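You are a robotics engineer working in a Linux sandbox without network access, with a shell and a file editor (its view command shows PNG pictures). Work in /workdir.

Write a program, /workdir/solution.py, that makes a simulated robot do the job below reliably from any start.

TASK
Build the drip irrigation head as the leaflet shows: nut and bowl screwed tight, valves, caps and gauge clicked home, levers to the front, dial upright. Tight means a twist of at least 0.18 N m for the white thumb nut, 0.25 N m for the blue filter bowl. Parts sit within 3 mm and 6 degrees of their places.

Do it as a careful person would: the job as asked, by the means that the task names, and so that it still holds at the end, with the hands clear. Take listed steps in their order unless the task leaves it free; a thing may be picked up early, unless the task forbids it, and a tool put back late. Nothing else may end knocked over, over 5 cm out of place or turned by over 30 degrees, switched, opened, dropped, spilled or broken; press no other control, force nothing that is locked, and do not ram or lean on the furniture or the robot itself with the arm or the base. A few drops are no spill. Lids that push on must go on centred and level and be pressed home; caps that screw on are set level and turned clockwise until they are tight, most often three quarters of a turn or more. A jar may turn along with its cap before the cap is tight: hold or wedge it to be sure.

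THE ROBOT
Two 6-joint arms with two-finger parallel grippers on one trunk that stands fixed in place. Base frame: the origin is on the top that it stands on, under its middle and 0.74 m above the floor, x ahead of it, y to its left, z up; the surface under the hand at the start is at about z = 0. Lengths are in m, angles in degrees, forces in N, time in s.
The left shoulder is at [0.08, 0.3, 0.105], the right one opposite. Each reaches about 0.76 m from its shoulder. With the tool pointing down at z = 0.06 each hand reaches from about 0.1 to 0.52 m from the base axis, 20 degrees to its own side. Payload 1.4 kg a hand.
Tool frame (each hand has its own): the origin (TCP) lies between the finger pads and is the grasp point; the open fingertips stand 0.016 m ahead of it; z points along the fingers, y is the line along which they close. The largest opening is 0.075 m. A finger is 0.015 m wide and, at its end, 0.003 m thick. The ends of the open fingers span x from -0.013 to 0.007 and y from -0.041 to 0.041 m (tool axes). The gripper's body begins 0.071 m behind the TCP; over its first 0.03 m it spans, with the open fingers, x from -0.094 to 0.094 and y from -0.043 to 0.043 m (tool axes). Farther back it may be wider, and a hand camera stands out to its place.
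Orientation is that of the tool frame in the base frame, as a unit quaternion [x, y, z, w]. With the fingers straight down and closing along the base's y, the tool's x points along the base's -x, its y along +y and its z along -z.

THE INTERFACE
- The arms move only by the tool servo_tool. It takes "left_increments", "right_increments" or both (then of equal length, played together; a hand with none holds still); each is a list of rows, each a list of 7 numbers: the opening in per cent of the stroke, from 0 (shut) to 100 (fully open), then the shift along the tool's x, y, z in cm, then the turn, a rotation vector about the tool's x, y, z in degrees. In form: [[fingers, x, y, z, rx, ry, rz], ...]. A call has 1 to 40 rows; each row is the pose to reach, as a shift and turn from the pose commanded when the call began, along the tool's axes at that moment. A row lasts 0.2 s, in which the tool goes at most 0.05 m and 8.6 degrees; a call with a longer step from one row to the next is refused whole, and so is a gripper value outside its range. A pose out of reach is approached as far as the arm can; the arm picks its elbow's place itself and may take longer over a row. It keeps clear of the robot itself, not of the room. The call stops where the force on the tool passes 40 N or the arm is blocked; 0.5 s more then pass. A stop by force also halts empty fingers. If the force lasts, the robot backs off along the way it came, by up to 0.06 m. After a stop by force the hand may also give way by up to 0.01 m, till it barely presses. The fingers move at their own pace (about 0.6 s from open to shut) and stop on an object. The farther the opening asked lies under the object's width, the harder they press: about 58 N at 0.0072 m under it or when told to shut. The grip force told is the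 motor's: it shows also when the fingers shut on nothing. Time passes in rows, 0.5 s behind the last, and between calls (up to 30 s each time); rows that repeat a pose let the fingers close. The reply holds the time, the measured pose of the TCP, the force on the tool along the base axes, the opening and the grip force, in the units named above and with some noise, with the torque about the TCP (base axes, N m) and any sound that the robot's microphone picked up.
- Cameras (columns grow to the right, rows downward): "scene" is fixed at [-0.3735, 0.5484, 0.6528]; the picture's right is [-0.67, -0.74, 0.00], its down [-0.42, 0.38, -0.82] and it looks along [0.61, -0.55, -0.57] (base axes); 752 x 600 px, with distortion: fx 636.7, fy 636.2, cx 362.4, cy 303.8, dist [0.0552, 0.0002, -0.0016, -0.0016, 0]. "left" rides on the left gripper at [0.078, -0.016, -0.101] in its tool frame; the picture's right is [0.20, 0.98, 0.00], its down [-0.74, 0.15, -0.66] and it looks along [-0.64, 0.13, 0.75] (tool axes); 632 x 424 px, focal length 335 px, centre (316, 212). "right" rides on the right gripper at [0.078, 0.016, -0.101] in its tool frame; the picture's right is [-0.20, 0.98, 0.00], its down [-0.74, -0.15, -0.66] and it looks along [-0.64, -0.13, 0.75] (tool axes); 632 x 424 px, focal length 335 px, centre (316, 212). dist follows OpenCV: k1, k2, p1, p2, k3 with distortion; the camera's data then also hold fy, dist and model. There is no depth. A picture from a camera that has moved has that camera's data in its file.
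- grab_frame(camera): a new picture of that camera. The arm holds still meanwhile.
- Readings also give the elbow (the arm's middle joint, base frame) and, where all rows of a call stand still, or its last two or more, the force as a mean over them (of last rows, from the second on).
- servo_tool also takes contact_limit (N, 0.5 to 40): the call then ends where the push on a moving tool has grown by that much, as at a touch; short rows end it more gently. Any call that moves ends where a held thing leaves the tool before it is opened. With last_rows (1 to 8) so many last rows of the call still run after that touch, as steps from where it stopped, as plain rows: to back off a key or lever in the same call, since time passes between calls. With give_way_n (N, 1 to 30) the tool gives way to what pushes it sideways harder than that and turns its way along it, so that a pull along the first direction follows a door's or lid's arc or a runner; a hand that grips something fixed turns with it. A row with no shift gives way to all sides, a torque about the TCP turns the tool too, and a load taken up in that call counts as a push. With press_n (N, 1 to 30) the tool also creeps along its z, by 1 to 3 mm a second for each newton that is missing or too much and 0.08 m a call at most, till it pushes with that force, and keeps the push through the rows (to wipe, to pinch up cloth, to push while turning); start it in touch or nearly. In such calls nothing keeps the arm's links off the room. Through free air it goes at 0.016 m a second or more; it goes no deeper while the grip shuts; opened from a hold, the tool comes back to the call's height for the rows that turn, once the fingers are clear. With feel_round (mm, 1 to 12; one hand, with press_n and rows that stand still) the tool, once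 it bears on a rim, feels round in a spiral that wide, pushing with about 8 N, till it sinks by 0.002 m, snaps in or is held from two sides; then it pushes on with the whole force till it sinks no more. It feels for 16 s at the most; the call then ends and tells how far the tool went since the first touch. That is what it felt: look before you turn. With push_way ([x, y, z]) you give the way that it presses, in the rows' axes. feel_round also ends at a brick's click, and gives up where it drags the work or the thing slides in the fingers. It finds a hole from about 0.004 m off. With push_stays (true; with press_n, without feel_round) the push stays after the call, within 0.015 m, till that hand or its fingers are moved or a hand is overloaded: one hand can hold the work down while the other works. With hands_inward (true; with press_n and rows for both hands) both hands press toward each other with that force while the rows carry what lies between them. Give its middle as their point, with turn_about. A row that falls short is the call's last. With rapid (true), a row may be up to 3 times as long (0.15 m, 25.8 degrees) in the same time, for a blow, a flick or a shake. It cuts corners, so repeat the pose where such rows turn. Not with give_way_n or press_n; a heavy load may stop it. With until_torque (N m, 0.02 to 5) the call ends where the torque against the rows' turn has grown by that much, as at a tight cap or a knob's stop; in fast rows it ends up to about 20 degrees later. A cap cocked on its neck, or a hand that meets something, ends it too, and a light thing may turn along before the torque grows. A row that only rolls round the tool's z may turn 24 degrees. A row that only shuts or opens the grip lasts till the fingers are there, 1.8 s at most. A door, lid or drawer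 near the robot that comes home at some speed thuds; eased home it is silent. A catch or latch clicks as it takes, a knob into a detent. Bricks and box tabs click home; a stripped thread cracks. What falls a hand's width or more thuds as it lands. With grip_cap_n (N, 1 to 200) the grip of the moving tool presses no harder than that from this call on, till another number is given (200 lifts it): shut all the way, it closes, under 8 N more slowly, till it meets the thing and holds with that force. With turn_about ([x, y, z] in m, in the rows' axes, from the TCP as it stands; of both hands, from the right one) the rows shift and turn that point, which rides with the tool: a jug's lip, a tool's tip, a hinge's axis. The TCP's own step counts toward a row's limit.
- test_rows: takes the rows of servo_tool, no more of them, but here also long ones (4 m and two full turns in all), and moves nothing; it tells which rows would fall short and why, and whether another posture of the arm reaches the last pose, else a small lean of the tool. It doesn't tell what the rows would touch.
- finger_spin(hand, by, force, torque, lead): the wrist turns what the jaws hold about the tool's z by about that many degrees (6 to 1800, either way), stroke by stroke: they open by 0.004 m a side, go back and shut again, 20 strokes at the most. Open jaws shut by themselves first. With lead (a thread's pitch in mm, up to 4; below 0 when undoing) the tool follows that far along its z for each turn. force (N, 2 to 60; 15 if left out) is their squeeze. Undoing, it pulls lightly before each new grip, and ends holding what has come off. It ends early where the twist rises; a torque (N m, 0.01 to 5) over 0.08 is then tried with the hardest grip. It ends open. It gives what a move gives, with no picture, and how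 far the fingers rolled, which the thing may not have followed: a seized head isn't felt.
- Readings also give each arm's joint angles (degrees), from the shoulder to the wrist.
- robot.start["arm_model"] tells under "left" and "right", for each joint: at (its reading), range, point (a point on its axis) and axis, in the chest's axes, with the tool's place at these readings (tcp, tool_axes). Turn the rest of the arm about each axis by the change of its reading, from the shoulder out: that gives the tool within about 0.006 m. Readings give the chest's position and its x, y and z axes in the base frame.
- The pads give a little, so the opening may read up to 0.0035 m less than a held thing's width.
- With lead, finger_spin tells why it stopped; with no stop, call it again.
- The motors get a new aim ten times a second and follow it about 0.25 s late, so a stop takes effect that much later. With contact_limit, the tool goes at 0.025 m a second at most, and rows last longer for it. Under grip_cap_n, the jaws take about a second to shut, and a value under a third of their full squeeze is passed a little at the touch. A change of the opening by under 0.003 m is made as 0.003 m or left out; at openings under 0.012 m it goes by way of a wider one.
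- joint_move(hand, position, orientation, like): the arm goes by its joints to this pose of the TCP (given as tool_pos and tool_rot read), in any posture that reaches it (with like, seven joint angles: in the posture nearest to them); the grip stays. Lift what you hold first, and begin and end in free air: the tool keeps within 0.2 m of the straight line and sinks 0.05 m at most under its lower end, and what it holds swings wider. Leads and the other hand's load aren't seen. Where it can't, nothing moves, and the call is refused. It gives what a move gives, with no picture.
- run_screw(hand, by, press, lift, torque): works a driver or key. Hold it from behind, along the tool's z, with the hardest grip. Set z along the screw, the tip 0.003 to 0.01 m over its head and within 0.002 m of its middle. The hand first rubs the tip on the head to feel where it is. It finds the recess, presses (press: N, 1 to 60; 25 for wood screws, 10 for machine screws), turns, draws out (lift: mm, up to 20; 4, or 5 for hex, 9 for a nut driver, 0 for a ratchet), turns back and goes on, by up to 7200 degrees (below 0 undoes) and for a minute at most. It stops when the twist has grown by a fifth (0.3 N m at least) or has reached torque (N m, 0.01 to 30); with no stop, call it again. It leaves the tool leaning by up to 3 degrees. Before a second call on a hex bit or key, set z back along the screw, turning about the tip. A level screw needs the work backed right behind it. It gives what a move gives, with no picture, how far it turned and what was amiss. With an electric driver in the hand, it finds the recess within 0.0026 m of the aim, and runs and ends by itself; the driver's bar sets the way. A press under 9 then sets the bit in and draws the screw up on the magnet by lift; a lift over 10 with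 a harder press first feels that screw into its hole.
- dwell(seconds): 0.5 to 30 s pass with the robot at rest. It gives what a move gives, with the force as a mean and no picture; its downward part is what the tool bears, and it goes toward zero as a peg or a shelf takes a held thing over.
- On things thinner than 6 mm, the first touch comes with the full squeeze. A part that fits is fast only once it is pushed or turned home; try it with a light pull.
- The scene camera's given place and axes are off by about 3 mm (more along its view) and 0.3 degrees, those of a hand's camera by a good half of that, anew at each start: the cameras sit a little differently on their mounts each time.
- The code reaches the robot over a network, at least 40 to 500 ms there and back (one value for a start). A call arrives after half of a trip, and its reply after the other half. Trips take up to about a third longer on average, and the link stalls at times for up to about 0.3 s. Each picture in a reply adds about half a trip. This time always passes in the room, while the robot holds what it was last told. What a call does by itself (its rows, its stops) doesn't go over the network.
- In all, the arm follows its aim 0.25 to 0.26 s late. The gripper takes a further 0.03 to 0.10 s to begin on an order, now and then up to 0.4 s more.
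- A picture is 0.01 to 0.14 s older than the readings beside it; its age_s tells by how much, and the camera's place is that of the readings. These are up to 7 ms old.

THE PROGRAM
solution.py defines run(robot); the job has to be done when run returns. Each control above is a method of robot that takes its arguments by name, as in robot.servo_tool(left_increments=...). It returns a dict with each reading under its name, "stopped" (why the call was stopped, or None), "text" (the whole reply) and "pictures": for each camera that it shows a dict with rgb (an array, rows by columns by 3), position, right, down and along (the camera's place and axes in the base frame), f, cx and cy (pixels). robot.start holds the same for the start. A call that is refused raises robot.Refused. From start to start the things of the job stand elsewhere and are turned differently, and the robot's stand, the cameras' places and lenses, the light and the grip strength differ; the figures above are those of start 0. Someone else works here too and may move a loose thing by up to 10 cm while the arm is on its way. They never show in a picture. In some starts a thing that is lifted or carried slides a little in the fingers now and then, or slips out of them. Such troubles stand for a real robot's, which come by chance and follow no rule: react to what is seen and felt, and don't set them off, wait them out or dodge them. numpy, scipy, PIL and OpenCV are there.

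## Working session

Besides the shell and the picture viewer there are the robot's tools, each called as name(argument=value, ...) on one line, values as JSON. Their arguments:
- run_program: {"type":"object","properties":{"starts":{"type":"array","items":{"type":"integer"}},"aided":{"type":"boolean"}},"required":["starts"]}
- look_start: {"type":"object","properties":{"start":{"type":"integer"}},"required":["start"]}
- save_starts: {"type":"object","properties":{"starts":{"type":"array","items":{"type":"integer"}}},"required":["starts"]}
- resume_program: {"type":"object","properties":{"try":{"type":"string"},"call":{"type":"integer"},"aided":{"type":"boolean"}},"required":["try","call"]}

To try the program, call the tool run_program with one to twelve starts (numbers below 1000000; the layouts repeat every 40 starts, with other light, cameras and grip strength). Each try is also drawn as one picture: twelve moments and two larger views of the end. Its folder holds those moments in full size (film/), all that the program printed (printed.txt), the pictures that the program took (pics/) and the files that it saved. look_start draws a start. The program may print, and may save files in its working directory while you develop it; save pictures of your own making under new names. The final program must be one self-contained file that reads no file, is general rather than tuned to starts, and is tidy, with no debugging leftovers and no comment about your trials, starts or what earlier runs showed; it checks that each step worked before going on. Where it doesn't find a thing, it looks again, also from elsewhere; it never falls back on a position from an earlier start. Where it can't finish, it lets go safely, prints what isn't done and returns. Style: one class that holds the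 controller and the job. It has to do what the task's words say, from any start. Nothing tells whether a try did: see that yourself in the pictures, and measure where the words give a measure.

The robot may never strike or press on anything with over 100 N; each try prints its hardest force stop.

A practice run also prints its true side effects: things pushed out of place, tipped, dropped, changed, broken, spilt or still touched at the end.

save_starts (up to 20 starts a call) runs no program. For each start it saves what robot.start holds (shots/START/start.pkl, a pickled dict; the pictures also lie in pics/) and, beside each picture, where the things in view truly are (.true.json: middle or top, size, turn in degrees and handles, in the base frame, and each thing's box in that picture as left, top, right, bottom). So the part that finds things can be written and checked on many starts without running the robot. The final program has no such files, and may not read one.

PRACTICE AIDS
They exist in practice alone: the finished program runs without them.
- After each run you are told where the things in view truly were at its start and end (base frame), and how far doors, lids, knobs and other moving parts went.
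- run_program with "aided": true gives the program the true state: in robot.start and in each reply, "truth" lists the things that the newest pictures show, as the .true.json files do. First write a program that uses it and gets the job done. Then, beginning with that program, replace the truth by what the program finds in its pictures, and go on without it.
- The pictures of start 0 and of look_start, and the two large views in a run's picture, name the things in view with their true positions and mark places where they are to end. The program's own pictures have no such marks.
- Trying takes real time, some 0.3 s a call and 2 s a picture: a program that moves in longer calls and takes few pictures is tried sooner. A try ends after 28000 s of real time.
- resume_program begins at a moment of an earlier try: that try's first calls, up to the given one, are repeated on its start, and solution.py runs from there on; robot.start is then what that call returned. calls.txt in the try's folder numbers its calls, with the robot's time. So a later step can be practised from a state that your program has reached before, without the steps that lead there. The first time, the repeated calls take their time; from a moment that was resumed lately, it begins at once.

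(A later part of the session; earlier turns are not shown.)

```bash
cd /workdir; cat src/40_job.py
```

```text
# ---------------------------------------------------------------- the controller and the job

class Trouble(Exception):
    """A step that did not work."""


class Assembler:
    """Drives both arms, keeps a picture of the bench and works through the leaflet."""

    def __init__(self, robot):
        self.robot = robot
        self.random = np.random.default_rng(1)
        self.arms = [self.make_arm("left", 1), self.make_arm("right", -1)]
        self.bench = None
        self.leaflet = joined()
        self.seats = []
        self.parts = []
        self.grasps = {kind.name: grasps_of(kind) for kind in KINDS}
        self.busy = self.arms[0]
        self.last_seen = None
        self.trying = None
        self.failed = []
        self.places_used = []
        self.snaps = 0
        self.read(robot.start)
        for arm in self.arms:
            arm.aim = arm.q.copy()

    # ------------------------------------------------------------ readings and the arms' true places

    def make_arm(self, name, side):
        start = self.robot.start
        shoulder = np.array(start["arm_model"][name]["point"])
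        base = np.array(start["chest position"]) + np.r_[shoulder[0, :2], shoulder[1, 2]]
        tool = pose(start[name + "_tool_pos"], Rotation.from_quat(start[name + "_tool_rot"]).as_matrix())
        view = make_view(start["pictures"][name])
        view.screens = hand_screens(tool, STROKE)
        view.window = cv2.erode(np.uint8(~hidden_by(view, joined())), np.ones((41, 41)), borderValue=0)
        return SimpleNamespace(
            name=name, side=side, base=base, mount=inverse(tool) @ view.pose, first_view=view,
            errors=np.zeros(len(ERROR_SPREAD)), doubt=spread(ERROR_SPREAD), sightings=[], local=None,
            q=None, aim=None, lags=np.outer([-1, 1], FRICTION), way=np.zeros(6), play=np.zeros(6),
            gap=STROKE, opening=STROKE, load=None)

    def read(self, reply):
        """Takes in the readings; the tool's pose refines the coarser joint angles."""
        weights = np.r_[[1 / (0.1 * MM)] * 3, [1 / (0.06 * DEG)] * 3]
        for arm in self.arms:
            angles = np.delete(reply[arm.name + "_joint angles"], 2) - np.array([0, 0, 0, 0, 90, 0])
            q = angles * DEG * [-arm.side, 1, 1, 1, -arm.side, -arm.side]
            tool = pose(reply[arm.name + "_tool_pos"], Rotation.from_quat(reply[arm.name + "_tool_rot"]).as_matrix())
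            slopes = weights[:, None] * jacobian(arm.base, q)
            miss = weights * twist_between(forward(arm.base, q)[0], tool)
            q = q + np.linalg.solve(slopes.T @ slopes + np.eye(6) / (0.035 * DEG) ** 2, slopes.T @ miss)
            if arm.q is not None:
                arm.play = np.clip(arm.play + (q - arm.q) / BACKLASH, -1, 1)
            arm.q, arm.gap = q, reply[arm.name + "_finger_gap"]
            arm.force = np.array(reply[arm.name + "_ft_force"])  # dev
            arm.push, arm.twist = reply[arm.name + "_ft_force"][2], reply[arm.name + "_wrist_torque"][2]
        self.snaps += "snap" in str(reply.get("heard"))
        self.truth = reply.get("truth")  # dev
        return reply

    def versus(self, kind, p):  # dev
        return versus(self, kind, p)  # dev
  # dev
    @staticmethod
    def correction(arm, q):
        """The change of frame from the plain model to the truth, with what the last picture has added."""
        stand = motion(arm.base, arm.errors[24:30])
        if arm.local is None:
            return stand
        away = length((np.reshape(q, (-1, 6))[0] - arm.local.q) * [1.5, 1.5, 1.5, 1, 1, 1])
        return motion(arm.local.pivot, arm.local.twist * np.exp(-(away / 0.9) ** 2)) @ stand

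    def tool_of(self, arm, q=None):
        """Where the tool truly is, now or at those joint readings."""
        q = arm.q if q is None else q
        return self.correction(arm, q) @ forward(arm.base, true_angles(arm.errors, q, arm.play))[0]

    def angles_for(self, arm, tools):
        """The joint readings at which the tool truly is at those poses."""
        q = backward(arm.base, tools)
        for _ in range(2):
            plain = backward(arm.base, inverse(self.correction(arm, q)) @ tools)
            q = plain - (true_angles(arm.errors, q, arm.play) - q)
        return q

    # ------------------------------------------------------------ room to move

    def other(self, arm):
        return self.arms[arm is self.arms[0]]

    def frame(self):
        """The robot's mast and the feet of its arms."""
        stands = [motion(arm.base, arm.errors[24:30]) for arm in self.arms]
        feet = [apply(stand, arm.base * [1, 1, 0]) * [1, 1, 0] for stand, arm in zip(stands, self.arms)]
        middle = np.mean(feet, 0) - self.arms[0].base * X
        return joined(placed(MAST, pose(middle)), *[placed(ARM_FOOT, pose(foot)) for foot in feet])

    @staticmethod
    def arm_solids(arm, q):
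        """The arm's links and then its hand."""
        stand = motion(arm.base, arm.errors[24:30])
        tool, points, _ = forward(arm.base, true_angles(arm.errors, q, arm.play))
        links = [beam(points[k] - 0.04 * unit(points[k + 1] - points[k]),
                      points[k + 1] + 0.04 * unit(points[k + 1] - points[k]), radius)
                 for k, radius in ((1, 52), (2, 60), (3, 62))]
        return placed(joined(*links, placed(HAND, tool)), stand)

    def fixed_solids(self):
        fitted = [placed(part.kind.shape, part.pose) for part in self.parts if part.fitted]
        return joined(placed(FIXTURES, self.bench), *fitted)

    def loose_parts(self, kind=None):
        return [part for part in self.parts if not part.fitted and (kind is None or part.kind is kind)]

    def loose_solids(self, but=None):
        return joined(*[placed(part.kind.shape, part.pose) for part in self.loose_parts() if part is not but])

    def obstacles(self, arm, but=None, parked=False):
        """All that the arm has to keep clear of, with the other arm where it is or as it is when parked."""
        other = self.other(arm)
        things = joined() if self.bench is None else joined(self.fixed_solids(), self.loose_solids(but), self.leaflet)
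        return joined(things, self.frame(), self.arm_solids(other, parked_posture(other) if parked else other.q))

    def rooms(self, arm, q, solids, gap=None, load=None, floor=0.0):
        """Distance from each ball of the arm, in each of the postures, to the solids, the bench and itself."""
        q = np.reshape(q, (-1, 6))
        tools, points, _ = forward(arm.base, true_angles(arm.errors, q, arm.play))
        stand = motion(arm.base, arm.errors[24:30])
        hand = hand_balls(arm.gap if gap is None else gap, arm.side)
        hand = hand if load is None else np.vstack([hand, load])
        links, link_radii = link_balls(apply(stand, points))
        centres = np.concatenate([apply(stand @ tools, hand[:, :3]), links], 1)
        room = distance_to(solids, centres.reshape(-1, 3)).reshape(centres.shape[:2])
        room = np.minimum(room, centres[..., 2] - floor)
        near, points = centres[:, :len(hand)], apply(stand, points)
        upper, offset = (points[:, 2] - points[:, 1])[:, None], near - points[:, None, 1]
        along = np.clip((offset * upper).sum(-1, keepdims=True) / LINKS[1, 2] ** 2, 0, 1)
        own = length(offset - along * upper) - np.where(hand[:, 0] > 0.015, 0.046, 0.06)
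        foot = placed(FOOT_GUARD, stand @ pose(arm.base * [1, 1, 0]))
        own = np.minimum(own, distance_to(foot, near.reshape(-1, 3)).reshape(own.shape))
        room[:, :len(hand)] = np.minimum(room[:, :len(hand)], own)
        return room - np.r_[hand[:, 3], link_radii]

    def route(self, arm, goal):
        """Postures that lead to the goal through free air, if possible high over all that stands on the bench."""
        solids = self.obstacles(arm)
        load = None if arm.load is None else load_balls(arm.load.kind, arm.load.grasp)
        gap = max(arm.gap, arm.opening)
        ends = np.array([arm.q, goal])
        end_room = self.rooms(arm, ends, solids, gap, load, 0.03).min(1)
        end_points = forward(arm.base, ends)[0][:, :3, 3]

        def shortfall(path):
            corners = np.array([arm.q] + path)
            steps = np.concatenate([np.linspace(a, b, 2 + int(np.abs(b - a).max() / (2.5 * DEG)))
                                    for a, b in zip(corners, corners[1:])])
            points = forward(arm.base, steps)[0][:, :3, 3]
            away = points[:, None] - end_points
            wanted = np.minimum((end_room - 0.002 + 0.2 * length(away)).min(1), 0.025)
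            height = np.minimum((end_points[:, 2] - 0.015 + length(away[..., :2])).min(1), 0.17)
            return max((wanted - self.rooms(arm, steps, solids, gap, load, 0.03).min(1)).max(),
                       0.02 * (height - points[:, 2]).max())

        paths = [[goal]] + [[raised(arm.q, a * DEG), raised(goal, b * DEG), goal] for a, b in
                            ((8, 8), (18, 18), (8, 25), (25, 8), (30, 30), (45, 45))]
        for _ in range(40):
            vias = [raised(q, self.random.uniform(0, 45) * DEG) + self.random.normal(0, 15 * DEG, 6) for q in ends]
            paths.append([*np.clip(vias, *EASY_RANGE), goal])
        least = np.inf, None
        for path in paths:
            missing = shortfall(path)
            if missing <= 0:
                return path
            least = min(least, (missing, path), key=lambda pair: pair[0])
        if least[0] > 0.01:
            raise Trouble("there is no free way for the %s arm" % arm.name)
        return least[1]

    # ------------------------------------------------------------ moving

    def order(self, control, **arguments):
        try:
            return self.read(getattr(self.robot, control)(**arguments))
        except self.robot.Refused as refusal:
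            raise Trouble("the robot refused a move (%s)" % refusal) from refusal

    def drive(self, arm, aims, pace=1.0, hold=1, **options):
        """Plays joint aims as rows of the tool, and returns the last reply."""
        steps, last = [], arm.aim
        for aim in np.clip(aims, LOWEST - 0.8 * DEG, HIGHEST + 0.8 * DEG):
            tools = forward(arm.base, np.linspace(last, aim, 9))[0]
            twists = twist_between(tools[:-1], tools[1:])
            rows = 8 * max(length(twists[:, :3]).max() / 0.044, length(twists[:, 3:]).max() / (8 * DEG))
            steps += list(np.linspace(last, aim, 2 + int(rows / pace))[1:])
            last = aim
        steps += [last] * hold
        for first in range(0, len(steps), 40):
            chunk = np.array(steps[first:first + 40])
            moves = inverse(forward(arm.base, arm.aim)[0]) @ forward(arm.base, chunk)[0]
            rows = np.c_[np.full(len(chunk), 100 * arm.opening / STROKE), moves[:, :3, 3] * 100,
                         turn_vector(moves[:, :3, :3]) / DEG]
            reply = self.order("servo_tool", **{arm.name + "_increments": rows.tolist()}, **options)
            arm.aim = chunk[-1]
            self.robot.note("aim", arm=arm.name, aim=arm.aim, q=arm.q, way=arm.way)  # dev
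            if reply["stopped"] or reply.get("heard"): print("    !", reply["t"], reply["stopped"], reply.get("heard"), arm.force)  # dev
            if reply["stopped"]:
                arm.aim, arm.way = arm.q.copy(), np.zeros(6)
            if arm.load is not None and arm.gap < 0.4 * arm.load.gap:
                name, arm.load, self.last_seen = arm.load.kind.name, None, self.tool_of(arm)[:3, 3] * [1, 1, 0]
                raise Trouble("the %s slipped out of the fingers" % name)
            if reply["stopped"]:
                break
            if "out of reach" in reply["text"]:
                self.resume_control(arm)
                raise Trouble("the %s arm fell short" % arm.name)
        return reply

    def follow(self, arm, path, pace=1.0, hold=1, touching=False, **options):
        """Goes through the postures, leading each joint by as much as its friction holds it back."""
        aims, start, last, lead, turned_at = [], arm.q, arm.q, arm.aim - arm.q, arm.q
        for q in path:
            moving = np.abs(q - last) > 0.03 * DEG
            way = np.where(moving, np.sign(q - last), arm.way)
            turned_at = np.where(way != arm.way, last, turned_at)
            new_lead = np.where(moving, np.where(way > 0, arm.lags[1], arm.lags[0]), lead)
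            if np.abs(q - last).max() < 15 * DEG and np.abs(new_lead - lead).max() > 0.4 * DEG:
                aims.append(last + new_lead)
            aims.append(q + new_lead)
            last, lead, arm.way = q, new_lead, way
        reply = self.drive(arm, aims, pace, hold, **options)
        moved = (arm.q - turned_at) * arm.way
        arm.play = np.where(moved > 2 * BACKLASH, arm.way, arm.play)
        if not touching and not reply["stopped"]:
            lag = np.clip((arm.aim - arm.q) * arm.way, 0.2 * FRICTION, 2.6 * FRICTION) * arm.way
            running = moved > np.where(turned_at == start, 0.25, 3) * DEG
            for row, sign in enumerate((-1, 1)):
                learnt = (arm.way == sign) & (running | (np.abs(lag) > np.abs(arm.lags[row])))
                arm.lags[row] = np.where(learnt, lag, arm.lags[row])
        return reply

    def travel(self, arm, goal, opening=None):
        """Goes to that posture through free air. Fingers that are to open wider are first drawn clear."""
        if opening is not None:
            gaps = np.arange(opening, arm.gap, -0.004)
            if any(self.rooms(arm, arm.q, self.obstacles(arm), gap).min() < 0.004 for gap in gaps):
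                self.draw_back(arm)
            arm.opening = opening
        reply = self.follow(arm, self.route(arm, goal), hold=2)
        if reply["stopped"] or np.abs(arm.q - goal).max() > 6 * DEG:
            raise Trouble("the %s arm was held up on its way" % arm.name)

    def line_to(self, arm, goal, point, start=None):
        """Postures that take the tool's point straight to where the goal has it."""
        start = (self.tool_of(arm) if start is None else start) @ pose(point)
        twist = twist_between(start, goal @ pose(point))
        count = 1 + int(max(length(twist[:3]) / 0.012, length(twist[3:]) / (4 * DEG)))
        return [self.leaning(arm, nudged(start, twist * (k + 1) / count) @ pose(-point), point) for k in range(count)]

    def glide(self, arm, goal, point=PADS, pace=0.35, touching=False):
        reply = self.follow(arm, self.line_to(arm, goal, point), pace, 2, touching)
        if reply["stopped"] and not touching:
            raise Trouble("the %s hand ran into something" % arm.name)

    def with_elbow_still(self, arm, q, point, place):
        """The posture near q that has the tool's point at that place.

        A joint at rest sticks and then jumps. With the elbow still, these jumps don't throw the tool aside.
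        """
        q = q.copy()
        for _ in range(3):
            now = apply(self.tool_of(arm, q), point)
            q[[0, 1, 3]] += np.linalg.solve(jacobian(arm.base, q, now)[:3, [0, 1, 3]], place - now)
< truncated lines 278-308 >
...step) != arm.way)
            arm.way = np.where(turned, np.sign(step), arm.way)
            lead = np.where(turned, 0.8 * np.where(step > 0, arm.lags[1], arm.lags[0]), arm.aim - arm.q)
            self.drive(arm, [arm.q + step + lead], hold=2)
        self.robot.note("miss", miss=place - apply(self.tool_of(arm), point))  # dev

    def press(self, arm, rest, point, force):
        """Leads the joints beyond the aim rest by as much as pushes the tool's point down with that force."""
        lead = jacobian(arm.base, arm.q, apply(self.tool_of(arm), point))[:3].T @ (-force * Z) / STIFFNESS
        return self.drive(arm, [rest + lead], 0.25, hold=2)

    def relax(self, arm, hold=1):
        """Takes all push off the tool."""
        self.drive(arm, [arm.q], hold=hold)
        arm.way = np.zeros(6)

    def leaning(self, arm, tool, point):
        """Joint readings that bring the point where that pose has it, with the tool leaning if it has to."""
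        pivot = apply(tool, point)
        axis = np.cross(unit((pivot - arm.base) * [1, 1, 0]), Z)
        q = self.angles_for(arm, np.array([motion(pivot, np.r_[0, 0, 0, lean * DEG * axis]) @ tool
                                           for lean in range(0, 40, 2)]))
        return q[np.argmax(np.minimum(room_in_joints(q), 1.5 * DEG))]

    def set_fingers(self, arm, opening, rows=2, **options):
        arm.opening = float(np.clip(opening, 0, STROKE))
        return self.drive(arm, [arm.aim], hold=rows - 1, **options)

    def resume_control(self, arm):
        """Makes the arm's aim known again, after the robot has moved it in a way of its own."""
        goal = np.clip(arm.q, LOWEST, HIGHEST)
        tool = forward(arm.base, goal)[0]
        self.order("joint_move", hand=arm.name, position=tool[:3, 3].tolist(),
                   orientation=Rotation.from_matrix(tool[:3, :3]).as_quat().tolist())
        arm.aim, arm.way = goal, np.zeros(6)

    # ------------------------------------------------------------ looking

    def aim_view(self, arm, view, camera):
        view.pose = camera
        view.screens = hand_screens(camera @ inverse(nudged(arm.mount, arm.errors[30:])), arm.gap)

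    def look(self, arm):
        """A picture by the hand's camera, whose place is found from the fixtures that it shows."""
        reply = self.robot.grab_frame(camera=arm.name)
        self.truth = reply.get("truth")  # dev
        view = make_view(reply["pictures"][arm.name])
        arm.q = backward(arm.base, view.pose @ inverse(arm.mount))
        guess = self.tool_of(arm) @ nudged(arm.mount, arm.errors[30:])
        pivot = guess[:3, 3] + 0.15 * guess[:3, 2]
        slopes = camera_model(arm, arm.q, arm.play, pivot)[1]
        doubt = 2 * (slopes @ arm.doubt @ slopes.T + UNEXPLAINED)
        self.aim_view(arm, view, guess)
        shape = placed(self.fixed_solids(), pose(-pivot))
        view.robot = joined(self.frame(), self.arm_solids(arm, arm.q)[:1], self.arm_solids(self.other(arm), self.other(arm).q))
        others = joined(self.loose_solids(), view.robot, self.leaflet)
        if arm.load is not None:
            others = joined(others, placed(arm.load.kind.shape, self.tool_of(arm) @ arm.load.grasp))
        reach = 2.5 * view.f * (np.sqrt(np.trace(doubt[3:, 3:])) + np.sqrt(np.trace(doubt[:3, :3])) / 0.25) / 2
        reach = int(np.clip(reach, 6, 66))
        fits = []
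        for roll in (0, -3.5, 3.5) if reach > 30 else (0,):
            start = pose(pivot, turn(roll * DEG * guess[:3, 2]))
            fit = fit_model(view, shape, start, doubt, others, reach, (10, 6, 4, 2.5, 2) if reach > 12 else (4, 2.5, 2))
            fits.append((fit, start))
        fit, start = max(fits, key=lambda pair: pair[0].score)
        view.anchored = fit.score > 0.42 and fit.count > 60 and fit.surprise < 6
        if view.anchored:
            pull = -(fit.information + np.linalg.inv(doubt)) @ fit.drift
            arm.sightings.append((arm.q, arm.play, pivot, pose(pivot) @ inverse(start) @ guess, fit.information, pull))
            calibrate(arm)
            self.aim_view(arm, view, self.tool_of(arm) @ nudged(arm.mount, arm.errors[30:]))
        if not view.anchored or fit.surprise > 3.5: print("    look", arm.name, "score %.2f n %d reach %d surprise %.1f" % (fit.score, fit.count, reach, fit.surprise), "moved", (twist_between(pose(pivot), view.pose @ inverse(guess) @ pose(pivot)) / np.r_[[MM] * 3, [DEG] * 3]).round(1))  # dev
        self.robot.note("look", robot=view.robot, leaflet=self.leaflet, arm=arm.name, camera=view.pose, q=arm.q, play=arm.play, gap=arm.gap, bench=self.bench, tool=self.tool_of(arm), score=fit.score, anchored=view.anchored, sighting=arm.sightings[-1] if view.anchored else None, load=None if arm.load is None else (arm.load.kind.name, arm.load.grasp), parts=[(p.kind.name, p.pose, p.fitted) for p in self.parts])  # dev
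        return view

    def surroundings(self, view, but=None):
        """All that the view may show beside that part."""
        return joined(self.fixed_solids(), self.loose_solids(but), view.robot, self.leaflet)

    def viewpoints(self, arm, points):
        """Postures high over the bench, and which of the points the camera sees well from each."""
        q = self.random.uniform(np.array([-115, -35, 45, 35, -35, -110]) * DEG,
                                np.array([115, 45, 125, 86, 35, 110]) * DEG, (12000, 6))
        tools = forward(arm.base, q)[0]
        cameras = tools @ arm.mount
        keep = (tools[:, 2, 3] > 0.2) & (cameras[:, 2, 3] < 0.42) & (cameras[:, 2, 2] < -0.45)
        keep &= (arm.side * tools[:, 1, 3] > -0.05) & (np.abs(tools[:, 1, 3] - self.bench[1, 3]) < 0.7)
        q, cameras = q[keep], cameras[keep]
        keep = self.rooms(arm, q, self.obstacles(arm, parked=True), STROKE).min(1) > 0.03
        q, cameras = q[keep], cameras[keep]
        local = apply(inverse(cameras), points)
        view = arm.first_view
        seen = sample(view.window, project(view, apply(view.pose, local))) > 0
        return q, seen & (length(local) < 0.48) & (cameras[:, None, 2, 3] > 0.58 * length(local))

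    def visit(self, arm, q):
        """Looks from that posture, with open fingers and the other arm out of the way."""
        self.take_over(arm)
        self.travel(arm, q, STROKE)
        return self.look(arm)

    def look_at(self, arm, point):
        """Looks at the point from close by and aslant."""
        ways = about(2, SPINS)[:, None] @ about(1, np.array([180, 170, 160]) * DEG)
        q = self.angles_for(arm, (pose(point, ways) @ pose([0.04, 0, -0.12])).reshape(-1, 4, 4))
        cramped = (room_in_joints(q) < 3 * DEG) | (self.rooms(arm, q, self.obstacles(arm), STROKE).min(1) < 0.008)
        return self.visit(arm, q[np.argmin(length(q - arm.q) + 9 * cramped + self.random.uniform(0, 0.5, len(q)))])

    def take_over(self, arm):
        """Leaves the bench to this arm."""
        self.busy, other = arm, self.other(arm)
        if np.abs(other.q - parked_posture(other)).max() > 5 * DEG:
            self.travel(other, parked_posture(other))

    # ------------------------------------------------------------ getting its bearings

    def scene_view(self, reply):
        view = make_view(reply["pictures"]["scene"])
        view.robot = joined(self.frame(), *[self.arm_solids(arm, arm.q) for arm in self.arms])
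        return view

    def find_bench(self):
        """Finds the manifold, with the rack and the ring's stand, and the leaflet in the scene camera's pictures."""
        views = [self.scene_view(self.robot.start)]
        for arm in self.arms:
            self.follow(arm, [raised(arm.q, 15 * DEG)])
        seeds = [pose([0.26, y, 0]) for y in np.arange(-0.35, 0.36, 0.14)]
        doubt = spread([0.01, 0.01, 0.002], [0.3 * DEG, 0.3 * DEG, 2 * DEG])
        for swing in (55, 5, 95, 30):
            for arm in self.arms:
                self.travel(arm, parked_posture(arm, swing * DEG))
            views.append(self.scene_view(self.robot.grab_frame(camera="scene")))
            fits = [search_bench(view, FIXTURES, seeds, (0.12, 0.08), view.robot, doubt) for view in views[-2:]]
            fit = max(fits, key=lambda fit: fit.score * min(fit.count, 300))
            bench = pose(fit.pose[:3, 3] * [1, 1, 0], about(2, turn_vector(fit.pose[:3, :3])[2]))
            place, sure = find_leaflet(views, [hidden_by(view, view.robot) for view in views], fit.pose)
            print("bench %.2f %d leaflet %.2f" % (fit.score, fit.count, sure), place[:2, 3], turn_vector(place[:3, :3])[2] / DEG)  # dev
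            if fit.score > 0.5 and fit.count > 150:
                self.bench, self.leaflet = bench, placed(LEAFLET, bench @ inverse(fit.pose) @ place)
                if sure > 0.15:
                    break
        if self.bench is None:
            raise Trouble("the manifold was not found")
        self.robot.note("bench", bench=self.bench, leaflet=bench @ inverse(fit.pose) @ place, sure=sure)  # dev

    def find_errors(self, arm):
        """Looks at the fixtures from postures that lie far apart, which shows the arm's errors."""
        self.take_over(arm)
        marks = apply(self.bench, np.vstack([lattice([0], np.arange(-0.2, 0.31, 0.04), [0.03]), RACK_HOLES]))
        q, seen = self.viewpoints(arm, marks)
        apart = np.full(len(q), 1.3)
        for attempt in range(12):
            if len(arm.sightings) == 4:
                return
            if attempt in (4, 8) and len(arm.sightings) < 2:
                arm.errors, arm.doubt, arm.sightings, arm.local = 0 * arm.errors, spread(ERROR_SPREAD), [], None
            best = np.argmax(np.minimum(seen.sum(1), 9) / 9 + 0.5 * apart - 0.1 * length(q - arm.q))
            apart = np.minimum(apart, length(q - q[best]))
            self.visit(arm, q[best])
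        if len(arm.sightings) < 2:
            raise Trouble("the %s hand's camera does not make out the manifold" % arm.name)

    # ------------------------------------------------------------ finding the parts

    def search(self, found, near=None, looks=24):
        """Looks over the bench from ever new places, at first near the point given, until found() holds."""
        if found():
            return True
        spans = [np.arange(low, high, 0.025) for low, high in BENCH_TOP.T]
        points = apply(self.bench, lattice(*spans, [0.015]))
        points = points[distance_to(joined(self.leaflet, self.frame()), points) > 0.01]
        middle, span = (self.bench[:3, 3], 0.45) if near is None else (near, 0.12)
        worth = np.exp(-(length(points - middle) / span) ** 2) + 0.01
        options = [(arm, *self.viewpoints(arm, points)) for arm in self.arms]
        for _ in range(looks):
            merits = [seen @ worth / (3 + length(q - arm.q) + 2 * (arm is not self.busy)) for arm, q, seen in options]
            side = int(merits[1].max(initial=0) > merits[0].max(initial=0))
            (arm, q, seen), best = options[side], merits[side].argmax()
            view = self.visit(arm, q[best])
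            self.take_stock(view)
            worth[seen[best]] *= np.where(in_sight(view, points[seen[best]], joined(view.robot, self.fixed_solids())),
                                          0.03, 0.5)
            seen[best] = False
            if found():
                return True
        return False

    def stations(self, kind):
        """Poses off the bare bench at which a part of that kind may stand, and those that such parts were seen at."""
        stands = [*RING_ON_STAND, *RING_ON_NECK] if kind is RING else pose(RACK_HOLES) if kind.racked else []
        return ([self.bench @ stand for stand in stands] + [part.pose for part in self.loose_parts(kind)]
                + [place.pose for place in self.places_used if place.kind is kind])

    def note_part(self, view, part, fit):
        """Takes over what the fit says of a part; a turn that the view doesn't show stays as it was."""
        same = part.kind is fit.kind and angle_between(part.pose[:3, 2], fit.pose[:3, 2]) < 15 * DEG
        turned = read_turn(view, fit.kind, fit.pose)
        part.turn_known = turned is not None or same and part.turn_known
        part.pose = turned if turned is not None else turned_like(fit.pose, part.pose) if same else fit.pose
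        part.kind, part.quality = fit.kind, fit.quality

    def take_stock(self, view, near=None):
        """Brings the list of loose parts up to date with the view, all over or only round the point near."""
        def wanted(point):
            return near is None or length((point - near)[:2]) < 0.11

        def overlap(one, other):
            return distance_to(placed(one.kind.shape, one.pose), apply(other.pose, other.kind.middle[None]))[0] < 0.004

        known, unknown = self.fixed_solids(), joined(view.robot, self.leaflet)
        weigh_colours(view, self.bench, known, unknown)
        others, expected = joined(known, unknown), []
        for part in self.loose_parts():
            shape = placed(part.kind.shape, part.pose)
            outline = silhouette(view, shape, joined(others, self.loose_solids(but=part)))
            if outline.share > 0.45 and outline.whole > 0.65 and wanted(part.pose[:3, 3]):
                expected.append((part, bare_share(view, outline)))
            elif outline.whole > 0:
                mark_explained(view, shape)
        kinds = [kind for kind in KINDS if any(seat.kind is kind and not seat.done for seat in self.seats)]
        confirmed = []
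        for fit in find_parts(view, kinds, self.stations, others, wanted):
            part = next((part for part in self.loose_parts() if overlap(part, fit) or overlap(fit, part)), None)
            if part is None:
                part = SimpleNamespace(kind=None, pose=fit.pose, fitted=False, quality=0.0, turn_known=False)
                self.parts.append(part)
            if fit.quality * (1 if part.kind is fit.kind else 0.75) > part.quality:
                self.note_part(view, part, fit)
            confirmed.append(part)
        for part, bare in expected:
            if any(part is other for other in confirmed):
                continue
            fit = judge(view, part.kind, part.pose, joined(others, self.loose_solids(but=part)))
            if fit.score > 0.55 and fit.cover > 0.1:
                if fit.quality > part.quality:
                    self.note_part(view, part, fit)
            elif length(part.pose[:3, 3] - view.pose[:3, 3]) < 0.55:
                part.quality *= 0.6
                if bare > 0.6 or part.quality < 0.3:
                    self.forget(part)

    def forget(self, part):
        self.parts = [other for other in self.parts if other is not part]
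        self.last_seen = part.pose[:3, 3] * [1, 1, 0]

    def all_found(self):
        """Whether a part has been seen well for each seat that is still empty."""
        return all(sum(part.quality > 0.9 for part in self.loose_parts(kind))
                   >= sum(seat.kind is kind and not seat.done for seat in self.seats) for kind in KINDS)
```

```bash
cd /workdir; sed -n 276,312p src/40_job.py; cat src/50_plan.py
```

```text
            now = apply(self.tool_of(arm, q), point)
            q[[0, 1, 3]] += np.linalg.solve(jacobian(arm.base, q, now)[:3, [0, 1, 3]], place - now)
        return q

    def approach(self, arm, goal, point, height, within):
        """Brings the tool's point that high over its place at the goal, all joints taking a short run-up."""
        place = apply(goal, point) + height * Z
        q = self.with_elbow_still(arm, self.angles_for(arm, goal), point, place)
        before = self.angles_for(arm, shifted(self.tool_of(arm, q), 0.008 * Z))
        run_up = np.where(q >= before, 1, -1) * np.maximum(np.abs(q - before), RUN_UP)
        run_up[[0, 4, 5]] = np.where(np.abs(q - before) < RUN_UP / 2, RUN_UP, run_up)[[0, 4, 5]]
        path = self.line_to(arm, self.tool_of(arm, q - run_up), point)[:-1] + [q - run_up, q - 0.5 * run_up, q]
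        if self.follow(arm, path, 0.5, hold=2)["stopped"]:
            raise Trouble("the %s hand ran into something" % arm.name)
        self.trim(arm, point, place, within)

    def sink(self, arm, point, place, then=(), touching=True):
        """Lowers the tool's point to the place with the elbow still, and goes on through the postures then."""
        now = apply(self.tool_of(arm), point)
        path = [self.with_elbow_still(arm, arm.q, point, now + share * (place - now)) for share in (0.5, 1)]
        return self.follow(arm, path + list(then), 0.25, 2, touching)

    def trim(self, arm, point, place, within):
        """Moves the tool's point sideways over the place, by the two joints that run smoothly enough for that."""
        for _ in range(4):
            now = apply(self.tool_of(arm), point)
            self.robot.note("miss", miss=place - now)  # dev
            if length((place - now)[:2]) < within:
                return
            step = np.zeros(6)
            step[[0, 3]] = np.linalg.lstsq(jacobian(arm.base, arm.q, now)[:2, [0, 3]], (place - now)[:2], rcond=None)[0]
            step = np.clip(step, -1.2 * DEG, 1.2 * DEG)
            turned = (np.abs(step) > 0.06 * DEG) & (np.sign(step) != arm.way)
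            arm.way = np.where(turned, np.sign(step), arm.way)
            lead = np.where(turned, 0.8 * np.where(step > 0, arm.lags[1], arm.lags[0]), arm.aim - arm.q)
            self.drive(arm, [arm.q + step + lead], hold=2)
        self.robot.note("miss", miss=place - apply(self.tool_of(arm), point))  # dev

    # ------------------------------------------------------------ choosing grasps and places

    def make_seats(self):
        """The parts' seats in the leaflet's order.

        Heights are those of a part's foot: where it is to end, where it rests before it is fastened, and where
        it passes the rims on its way down.
        """
        def add(kind, y, home, loose, rims, fastening=None, thread=None):
            def place(final):
                return make_place(kind, self.bench @ pose([0, y * MM, loose * MM]), np.array(rims) * MM, final,
                                  pushed=final and fastening == "push")

            self.seats.append(SimpleNamespace(kind=kind, pose=self.bench @ pose([0, y * MM, home * MM]), done=False,
                                              part=None, loose=place(False), final=place(True), thread=thread))

        add(RING, FILTER_Y, 50, 68, [])
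        for number in range(4):
            add(PACK, FILTER_Y, 72 + 14 * number, 72 + 14 * number, [138, 125])
        add(NUT, FILTER_Y, 128, 135, [138], "screw", SimpleNamespace(pitch=1.2 * MM, grip=9 * MM, twist=0.18))
        add(BOWL, FILTER_Y, 56, 65, [143, 128, 72], "screw", SimpleNamespace(pitch=3 * MM, grip=57 * MM, twist=0.25))
        add(GAUGE, GAUGE_Y, 44, 46, [58], "push")
        add(CAP, FILTER_Y, 155, 158, [167], "push")
        for colour, y in SOCKET_Y.items():
            add(VALVES[colour], y, 44, 46, [58], "push")
        for y in SOCKET_Y.values():
            add(HEAD, y, 100, 102, [112], "push")

    def free_spots(self, part, reach=0.0):
        """Clear spots on the bench that suit the one arm, the other, or both."""
        points = apply(self.bench, lattice(*[np.arange(low + 0.12, high - 0.1, 0.025) for low, high in BENCH_TOP.T], [0]))
        solids = joined(self.fixed_solids(), self.loose_solids(but=part), self.leaflet, self.frame())
        room = np.minimum(distance_to(solids, points + 0.012 * Z, 0.1), distance_to(solids, points + 0.1 * Z, 0.12) - 0.015)
        strain = np.array([(length((points - arm.base)[:, :2]) - 0.29) ** 2 for arm in self.arms])
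        spots = []
        for weights in ((1, 0), (0, 1), (1, 1)) * 2:
            best = np.argmin(weights @ strain - 0.6 * room)
            if room[best] > 0.02 + max(part.kind.width / 2, reach):
                spots.append(points[best])
            room = np.where(length(points - points[best]) < 0.08, 0, room)
        return spots

    def spare_places(self, part, lying, drop=0.0):
        """Places where the part can be put down, upright or lying, to be gripped anew; it is let go that high over them."""
        kind = part.kind
        if kind is RING:
            return [] if lying else [make_place(kind, self.bench @ pose(RING_STAND + 0.002 * Z), drop=drop)]
        if lying:
            rest = next(rest for rest in kind.rests if abs(rest[2, 2]) < 0.1)
            return [make_place(kind, pose(spot, about(2, yaw)) @ rest, drop=drop)
                    for spot in self.free_spots(part, 0.55 * kind.height) for yaw in SPINS[::2]]
        stands = apply(self.bench, RACK_HOLES if kind.racked else RACK_TOPS)
        room = distance_to(self.loose_solids(but=part), stands + 0.01 * Z)
        if kind.racked:
            return [make_place(kind, pose(hole), [0.022], drop=drop) for hole in stands[room > 0.012]]
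        stands = stands[room > kind.width / 2 + 0.004] if kind is not BOWL else []
        return [make_place(kind, pose(spot), drop=drop) for spot in (*self.free_spots(part), *stands)]

    def grasp_costs(self, arm, part, place, grasps):
        """What speaks against holding the part at that place, and just above it, by each of the grasps."""
        kind, tools = part.kind, (place.pose @ grasps).reshape(-1, 4, 4)
        costs = np.full(len(tools), np.inf)
        lean = np.arccos(-tools[:, 2, 2].clip(-1, 1))
        chosen = np.nonzero((lean < (26 if place.pushed else 61) * DEG) & (np.abs(tools[:, 2, 1]) < 0.3))[0]
        stages = np.array([tools[chosen], shifted(tools[chosen], place.rise * Z)])
        near = room_in_joints(backward(arm.base, stages)).min(0) > -6 * DEG
        chosen, stages = chosen[near], stages[:, near]
        if len(chosen):
            solids = self.obstacles(arm, but=part, parked=True)
            if kind is RING:
                solids = solids[length((solids["centre"] - place.pose[:3, 3])[:, :2]) > 0.01]
            q = self.angles_for(arm, stages)
            spare = room_in_joints(q).min(0)
            rooms = self.rooms(arm, q, solids, min(kind.width + 0.012, STROKE), floor=-0.001)
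            rooms = rooms.reshape(q.shape[:2] + (-1,)).min(0)
            rooms[:, FINGERTIP_BALLS:] -= 0.002
            cost = 2 * np.maximum(1 - spare / (7 * DEG), 0) ** 2 + 0.3 * (np.maximum(1 - rooms / 0.012, 0) ** 2).sum(1)
            cost += (lean[chosen] / ((14 if place.pushed else 40) * DEG)) ** 2 + (tools[chosen, 2, 1] / 0.15) ** 2
            cost += 0.15 * (q[0, :, 5] / (90 * DEG)) ** 2 + (length(stages[0, :, :2, 3] - arm.base[:2]) / 0.45) ** 4
            for failed in self.failed:
                away = twist_between(failed, stages[0])
                cost += 3 * np.exp(-(length(away[:, :3]) / 0.025) ** 2 - (length(away[:, 3:]) / (20 * DEG)) ** 2)
            if kind is RING and place.final:
                outward = unit((place.pose[:3, 3] - arm.base) * [1, 1, 0])
                cost += 1 + (stages[0, :, :3, 3] - place.pose[:3, 3]) @ outward / 0.026
            lack = np.max([-3 * rooms[:, :FINGERTIP_BALLS].min(1) / MM, -rooms.min(1) / MM, 6 * (1 - spare / DEG), 0 * spare], 0)
            costs[chosen] = np.where(lack < 4.5, cost + 3 * np.minimum(lack, 1) + 3 * lack, np.inf)
        return costs.reshape(grasps.shape[:-2])

    def turn_away(self, arm, tools, settled):
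        """What it costs to bring the hand round to those poses; more so once it has had its look."""
        turned = length(twist_between(self.tool_of(arm), tools.reshape(-1, 4, 4))[:, 3:]).reshape(tools.shape[:-2])
        if arm is not self.busy:
            return 0 * turned + (3 if settled else 0.8)
        return np.minimum(turned / (30 * DEG), 3) if settled else 0.1 * turned

    def plan(self, part, seat, settled=False):
        """The arm and the grasp with which the part's cheapest way to its seat begins.

        Each of the places that it may pass through gets the cost from there on, for each turn of the part.
        """
        kind = part.kind
        grasps, own = self.grasps[kind.name]
        here = make_place(kind, part.pose)
        first = np.array([self.grasp_costs(arm, part, here, grasps) + own + self.turn_away(arm, part.pose @ grasps, settled)
                          for arm in self.arms])
        places = [seat.final]
        if kind is RING and length(part.pose[:3, 3] - apply(self.bench, RING_STAND)) > 0.007:
            places = []
        tables, total, to_go = [], first + np.inf, None
        for enough, *spares in ((9,), (15, False), (24, True), (0, True, 0.006)) if np.isfinite(first.min()) else ():
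            if spares:
                places = places + self.spare_places(part, *spares)
            tables += [[self.grasp_costs(arm, part, place, grasps) for arm in self.arms] for place in places[len(tables):]]
            if not places:
                continue
            turned = np.stack([np.roll(tables, -spin, 2) for spin in range(len(SPINS))], 1)
            barred = np.array([place.barred for place in places])
            final = np.array([[place.final] for place in places])
            to_go = barred + np.where(final, 0, 9 if kind is RING else np.inf)
            for _ in range(4):
                onward = (turned + to_go[..., None, None, None]).min((0, 1))
                again = barred + 4 + (turned + own + onward).min((2, 3, 4))
                to_go = np.where(final, to_go, np.minimum(to_go, again))
            if kind is GAUGE and not part.turn_known:
                onward = (turned + np.where(final, np.inf, to_go)[..., None, None, None]).min((0, 1))
            total = first + onward
            if total.min() < first.min() + enough:
                break
        side, spin, tilt = np.unravel_index(total.argmin(), total.shape)
        return SimpleNamespace(cost=total.min(), arm=self.arms[side], grasp=grasps[spin, tilt], places=places, to_go=to_go)

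    def send_aside(self, part, drop=0.0):
        """Changes the plan for a held part, so that it is put down next, or let go that high over the bench."""
        places = self.spare_places(part, False, drop) + self.spare_places(part, True, drop)
        to_go = [place.barred + 3 * (abs(place.pose[2, 2]) < 0.5) for place in places]
        part.plan = SimpleNamespace(places=places, to_go=np.array(to_go))

    def choose_place(self, arm, settled):
        """The best place for the load as it sits in the fingers, and the pose that it is to rest at."""
        load = arm.load
        grasps = pose(axes=about(2, SPINS)) @ inverse(load.grasp)
        for drop in (None, 0, 0.004, 0.008, 0.012):
            if drop is not None:
                self.send_aside(load, drop)
            places = load.plan.places
            costs = load.plan.to_go + [self.grasp_costs(arm, load, place, grasps)
                                       + self.turn_away(arm, place.pose @ grasps, settled) for place in places]
            if load.kind is GAUGE and not load.turn_known:
                costs[[place.final for place in places]] = np.inf
            if np.isfinite(costs).any():
                number, spin = np.unravel_index(costs.argmin(), costs.shape)
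                return places[number], places[number].pose @ pose(axes=about(2, SPINS[spin]))
        raise Trouble("the %s cannot be put anywhere as it is held" % load.kind.name)
```

```bash
cd /workdir; sed -n 1,215p src/60_do.py
```

```text
    # ------------------------------------------------------------ taking hold and letting go

    def choose_part(self, seat):
        """The part that is on its way to the seat already, or else the one that is easiest to get there."""
        def candidates():
            return [part for part in self.loose_parts(seat.kind) if part.quality > 0.9]

        if any(part is seat.part for part in self.loose_parts(seat.kind)):
            return seat.part
        if not self.search(candidates, self.last_seen):
            raise Trouble("no %s is to be seen" % seat.kind.name)
        return min(candidates(), key=lambda part: self.plan(part, seat).cost)

    def reach_for(self, part, seat):
        """Brings a hand over the part for a close look, and returns the plan that holds after it."""
        plan = self.plan(part, seat)
        for _ in range(4):
            if not np.isfinite(plan.cost):
                self.forget(part)
                raise Trouble("the %s cannot be gripped where it lies" % seat.kind.name)
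            arm, tool = plan.arm, part.pose @ plan.grasp
            self.take_over(arm)
            self.trying = tool
            self.travel(arm, self.leaning(arm, drawn_back(tool), PADS), opening_for(part.kind, plan.grasp))
            part.quality = min(part.quality, 1.0)
            self.take_stock(self.look(arm), part.pose[:3, 3])
            print("  seen %s q %.1f turn_known %s" % (part.kind.name, part.quality, part.turn_known), self.versus(part.kind, part.pose))  # dev
            if part.kind is not seat.kind or part.quality <= 1.0:
                self.forget(part)
                raise Trouble("the %s is not where it was seen" % seat.kind.name)
            if part.kind.turns and part.pose[2, 2] > 0.9:
                self.search(lambda: part.turn_known, part.pose[:3, 3], 4)
            plan = self.plan(part, seat, settled=True)
            change = twist_between(drawn_back(part.pose @ plan.grasp), self.tool_of(arm))
            print("  plan %s %.1f lean %.0f change" % (plan.arm.name, plan.cost, angle_between((part.pose @ plan.grasp)[:3, 2], -Z) / DEG), change / UNITS)  # dev
            if np.isfinite(plan.cost) and plan.arm is arm and length(change[:3]) < 0.02 and length(change[3:]) < 40 * DEG:
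                return plan
        raise Trouble("the %s does not stay in view" % seat.kind.name)

    def pick_up(self, part, plan):
        """Grips the part as planned and lifts it."""
        arm, kind, tool = plan.arm, part.kind, part.pose @ plan.grasp
        arm.opening, self.trying = opening_for(kind, plan.grasp), tool
        place = apply(tool, PADS)
        if kind is RING and part.pose[2, 3] < 0.006:
            place -= 0.004 * Z
        self.approach(arm, tool, PADS, 0.01 if kind is RING else 0.018, 1.0 * MM)
        free = arm.push
        for _ in range(3):
            self.sink(arm, PADS, place - 0.002 * Z * (kind is RING), touching=False)
            height = apply(self.tool_of(arm), PADS)[2] - place[2]
            if height < 0.002 or arm.push > free + 6:
                break
        print("  at grasp", twist_between(tool, self.tool_of(arm)) / UNITS, arm.push - free)  # dev
        if height > 0.004:
            raise Trouble("the fingers stand on something at the %s" % kind.name)
        self.trim(arm, PADS, place, 1.5 * MM)
        self.squeeze(arm, span_of(kind, plan.grasp), kind.squeeze, kind.name)
        tool = self.tool_of(arm)
        if kind is RING:
            tool = shifted(tool, (place - apply(tool, PADS))[2] * Z)
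        self.forget(part)
        part.grasp = part.gripped = centred(kind, inverse(tool) @ part.pose)
        part.gap, part.plan, part.troubles, arm.load = arm.gap, plan, 0, part
        self.glide(arm, shifted(tool, 0.03 * Z))

    def squeeze(self, arm, span, force, name):
        self.set_fingers(arm, 0, rows=5, grip_cap_n=force)
        if not max(span - 0.005, span / 3) < arm.gap < span + 0.003:
            raise Trouble("the fingers did not close on the %s (gap %.0f mm)" % (name, arm.gap / MM))

    def check_load(self, arm):
        """Looks how the load sits in the fingers: as it was gripped, unless it has clearly slid."""
        view, load = self.look(arm), arm.load
        tool, others = self.tool_of(arm), self.surroundings(view)

        def fitted(pitch, shift, swing, search):
            guess = tool @ motion(PADS, np.r_[0, 0, 0, pitch * DEG * Y]) @ load.gripped
            doubt = spread_at(spread([shift * MM, 0.5 * MM, shift * MM], np.array([0.5, swing, 0.5]) * DEG),
                              tool @ pose(PADS), guess[:3, 3])
            doubt[3:, 3:] += np.outer(guess[:3, 2], guess[:3, 2]) * (4 * DEG * load.kind.lever) ** 2
            return fit_model(view, in_shadow(load.kind.shape), guess, doubt, others, search)

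        fit, slid = fitted(0, 0.8, 1.2, 0), fitted(0, 4, 2, 28)
        if max(fit.score, slid.score) < 0.5:
            swung = max((fitted(pitch, 4, 5, 20) for pitch in (-10, 10, -22, 22)), key=lambda fit: fit.score)
            slid = swung if swung.score > max(fit.score, slid.score) + 0.15 else slid
        print("  load %.2f %.1f" % (fit.score, fit.surprise), twist_between(load.gripped, inverse(tool) @ fit.pose) / UNITS, "slid %.2f" % slid.score, twist_between(load.gripped, inverse(tool) @ slid.pose) / UNITS, self.versus(load.kind, fit.pose))  # dev
        if slid.score > max(fit.score + 0.1, 0.35):
            fit, load.gripped = slid, inverse(tool) @ slid.pose
        if fit.score > 0.3:
            turned = read_turn(view, load.kind, fit.pose)
            load.grasp = inverse(tool) @ (fit.pose if turned is None else turned)
            load.turn_known |= turned is not None
            load.gripped = turned_like(load.gripped, load.grasp)

    def let_go(self, arm, target):
        """Leaves the load at the target, and draws the hand back to where it has it in view."""
        self.relax(arm)
        part, arm.load = arm.load, None
        part.pose, part.quality = target, 1.0
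        self.parts.append(part)
        self.set_fingers(arm, 0.013 if part.kind is RING else opening_for(part.kind, inverse(part.grasp)) - 0.002, rows=3)
        self.draw_back(arm)

    def draw_back(self, arm):
        tool = self.tool_of(arm)
        path = self.line_to(arm, shifted(tool, 0.02 * Z), PADS)
        self.follow(arm, path + self.line_to(arm, drawn_back(tool), PADS, shifted(tool, 0.02 * Z)), 0.4, 2, touching=True)

    # ------------------------------------------------------------ bringing a part to a place

    def holding_at(self, arm, target, height=None):
        """The tool's pose with the load at the target, or with its foot at that height over it."""
        return shifted(target, 0 if height is None else (height - target[2, 3]) * Z) @ inverse(arm.load.grasp)

    def foot_of(self, arm):
        return (self.tool_of(arm) @ arm.load.grasp)[:3, 3]

    def carry(self, arm):
        """Carries the load over the best place for it, and returns the place and the pose to rest at."""
        place, target = self.choose_place(arm, False)
        for _ in range(3):
            self.trying = self.holding_at(arm, target)
            height = 0.158 if place.final and place.kind is RING else target[2, 3] + place.rise + 0.006
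            self.travel(arm, self.leaning(arm, self.holding_at(arm, target, height), arm.load.grasp[:3, 3]))
            self.check_load(arm)
            before, (place, target) = target, self.choose_place(arm, True)
            if length(target[:3, 3] - before[:3, 3]) < 0.002 and angle_between(self.trying[:3, 0], self.holding_at(arm, target)[:3, 0]) < 20 * DEG:
                return place, target
        raise Trouble("the %s does not sit still in the fingers" % arm.load.kind.name)

    def pass_rim(self, arm, target, rim, bottom, narrow):
        """Lowers the load's foot past a rim; where it stands on the rim, it lifts it and tries round about."""
        entry, depth = max(rim - 0.004, bottom), max(rim - 0.014, bottom - 0.002 * narrow)
        for offset in SEEK:
            aim = shifted(target, offset)
            self.approach(arm, self.holding_at(arm, aim, entry), arm.load.grasp[:3, 3], rim + 0.004 - entry,
                          (0.6 if narrow else 1.5) * MM)
            if narrow or offset.any():
                self.check_load(arm)
                self.trim(arm, arm.load.grasp[:3, 3], aim[:3, 3], 0.4 * MM)
            foot, goal = arm.load.grasp[:3, 3], self.holding_at(arm, aim, entry)
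            print("  over rim %.0f" % (rim / MM), twist_between(target, self.tool_of(arm) @ arm.load.grasp) / UNITS)  # dev
            free, flex = arm.push, FLEX * min(1, angle_between(goal[:3, 2], -Z) / (25 * DEG)) ** 2
            self.sink(arm, foot, apply(goal, foot), self.line_to(arm, self.holding_at(arm, aim, depth), foot, goal))
            rest = arm.aim
            for force in (0, 3, 8) if narrow else (0, 3):
                if force:
                    self.press(arm, rest, foot, force)
                print("  sunk", force, twist_between(target, self.tool_of(arm) @ arm.load.grasp) / UNITS, arm.push - free, self.versus(arm.load.kind, target))  # dev
                if self.snaps or self.foot_of(arm)[2] + flex * max(arm.push - free, 0) < max(rim - 0.0035, (rim + bottom) / 2):
                    return
            self.glide(arm, self.holding_at(arm, aim, rim + 0.007), foot, touching=True)
        raise Trouble("the %s does not go in" % arm.load.kind.name)

    def set_down(self, arm, place, target):
        """Lowers the load until it rests at the target."""
        height = target[2, 3]
        for rim, following in zip(place.rims, place.rims[1:] + [None]):
            self.pass_rim(arm, target, rim, height if following is None else following + 0.005, following is None)
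        if place.pushed:
            return self.push_home(arm)
        foot = arm.load.grasp[:3, 3]
        if not place.rims:
            self.approach(arm, self.holding_at(arm, target), foot, 0.008, 1.5 * MM)
            self.sink(arm, foot, target[:3, 3] - 0.003 * Z)
        for press in (0.002, 0.006, 0.012):
            print("  down", twist_between(target, self.tool_of(arm) @ arm.load.grasp) / UNITS, arm.push, self.versus(arm.load.kind, target))  # dev
            if self.foot_of(arm)[2] < height + 0.0015:
                return
            self.glide(arm, self.holding_at(arm, target, height - press), foot, touching=True)
        if self.foot_of(arm)[2] > height + 0.004:
            raise Trouble("the %s does not come down to its place" % arm.load.kind.name)

    def push_home(self, arm):
        """Pushes the load down, ever harder, until it clicks."""
        rest = arm.aim
        for force in range(8, 45, 4):
            if self.snaps or self.press(arm, rest, arm.load.grasp[:3, 3], force)["stopped"]:
                break
        print("  pushed", force, arm.force, self.foot_of(arm) / MM, self.versus(arm.load.kind, self.tool_of(arm) @ arm.load.grasp))  # dev
        self.drive(arm, [rest], 0.25)
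        if not self.snaps:
            raise Trouble("the %s did not click home" % arm.load.kind.name)

    def press_ring(self, part, seat):
        """Presses down the ring where it hangs cocked on the neck.

        While its high side stands over the neck, both fingertips tip that side down and draw it off the neck's top.
        Once it is all round the neck, they take the neck between them and push the ring to the shoulder.
        """
        high = np.arctan2(-part.pose[1, 2], -part.pose[0, 2])
        steep = part.pose[2, 2] < np.cos(19 * DEG)
        gap, radius, across, depth = (0.03, 0.017, 0, 0.07) if steep else (0.053, 0, 90, 0.057)
        spot = make_place(RING, pose(seat.pose[:3, 3] * [1, 1, 0] + radius * heading(high) + depth * Z))
        spins, tilts = lattice(high + (across + np.array([0, 12, -12, 180, 192, 168])) * DEG, np.arange(168, 193, 6) * DEG).T
        ways = pose(axes=about(2, spins) @ about(1, tilts)) @ pose(-TIPS)
        costs = np.array([self.grasp_costs(arm, part, spot, ways) + self.turn_away(arm, spot.pose @ ways, False)
                          + 2 * np.abs(np.sin(spins - high - across * DEG)) for arm in self.arms])
        if not np.isfinite(costs.min()):
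            raise Trouble("neither hand can press the ring down")
        side, best = np.unravel_index(costs.argmin(), costs.shape)
        arm, tool = self.arms[side], spot.pose @ ways[best]
        self.take_over(arm)
        self.trying = tool
        self.travel(arm, self.leaning(arm, shifted(tool, (0.155 - depth) * Z), TIPS), gap)
        self.look(arm)
        self.approach(arm, tool, TIPS, (0.088 if steep else 0.08) - depth, 0.8 * MM)
        path = self.line_to(arm, tool, TIPS) + self.line_to(arm, shifted(tool, 0.01 * steep * heading(high)), TIPS, tool)
        self.follow(arm, path, 0.1, 2, touching=True)
        print("  ring pressed", arm.name, steep, twist_between(tool, self.tool_of(arm)) / UNITS, arm.force, self.versus(RING, seat.pose))  # dev
        if not steep and apply(self.tool_of(arm), TIPS)[2] > depth + 0.006:
            self.press(arm, arm.aim, TIPS, 6)
```

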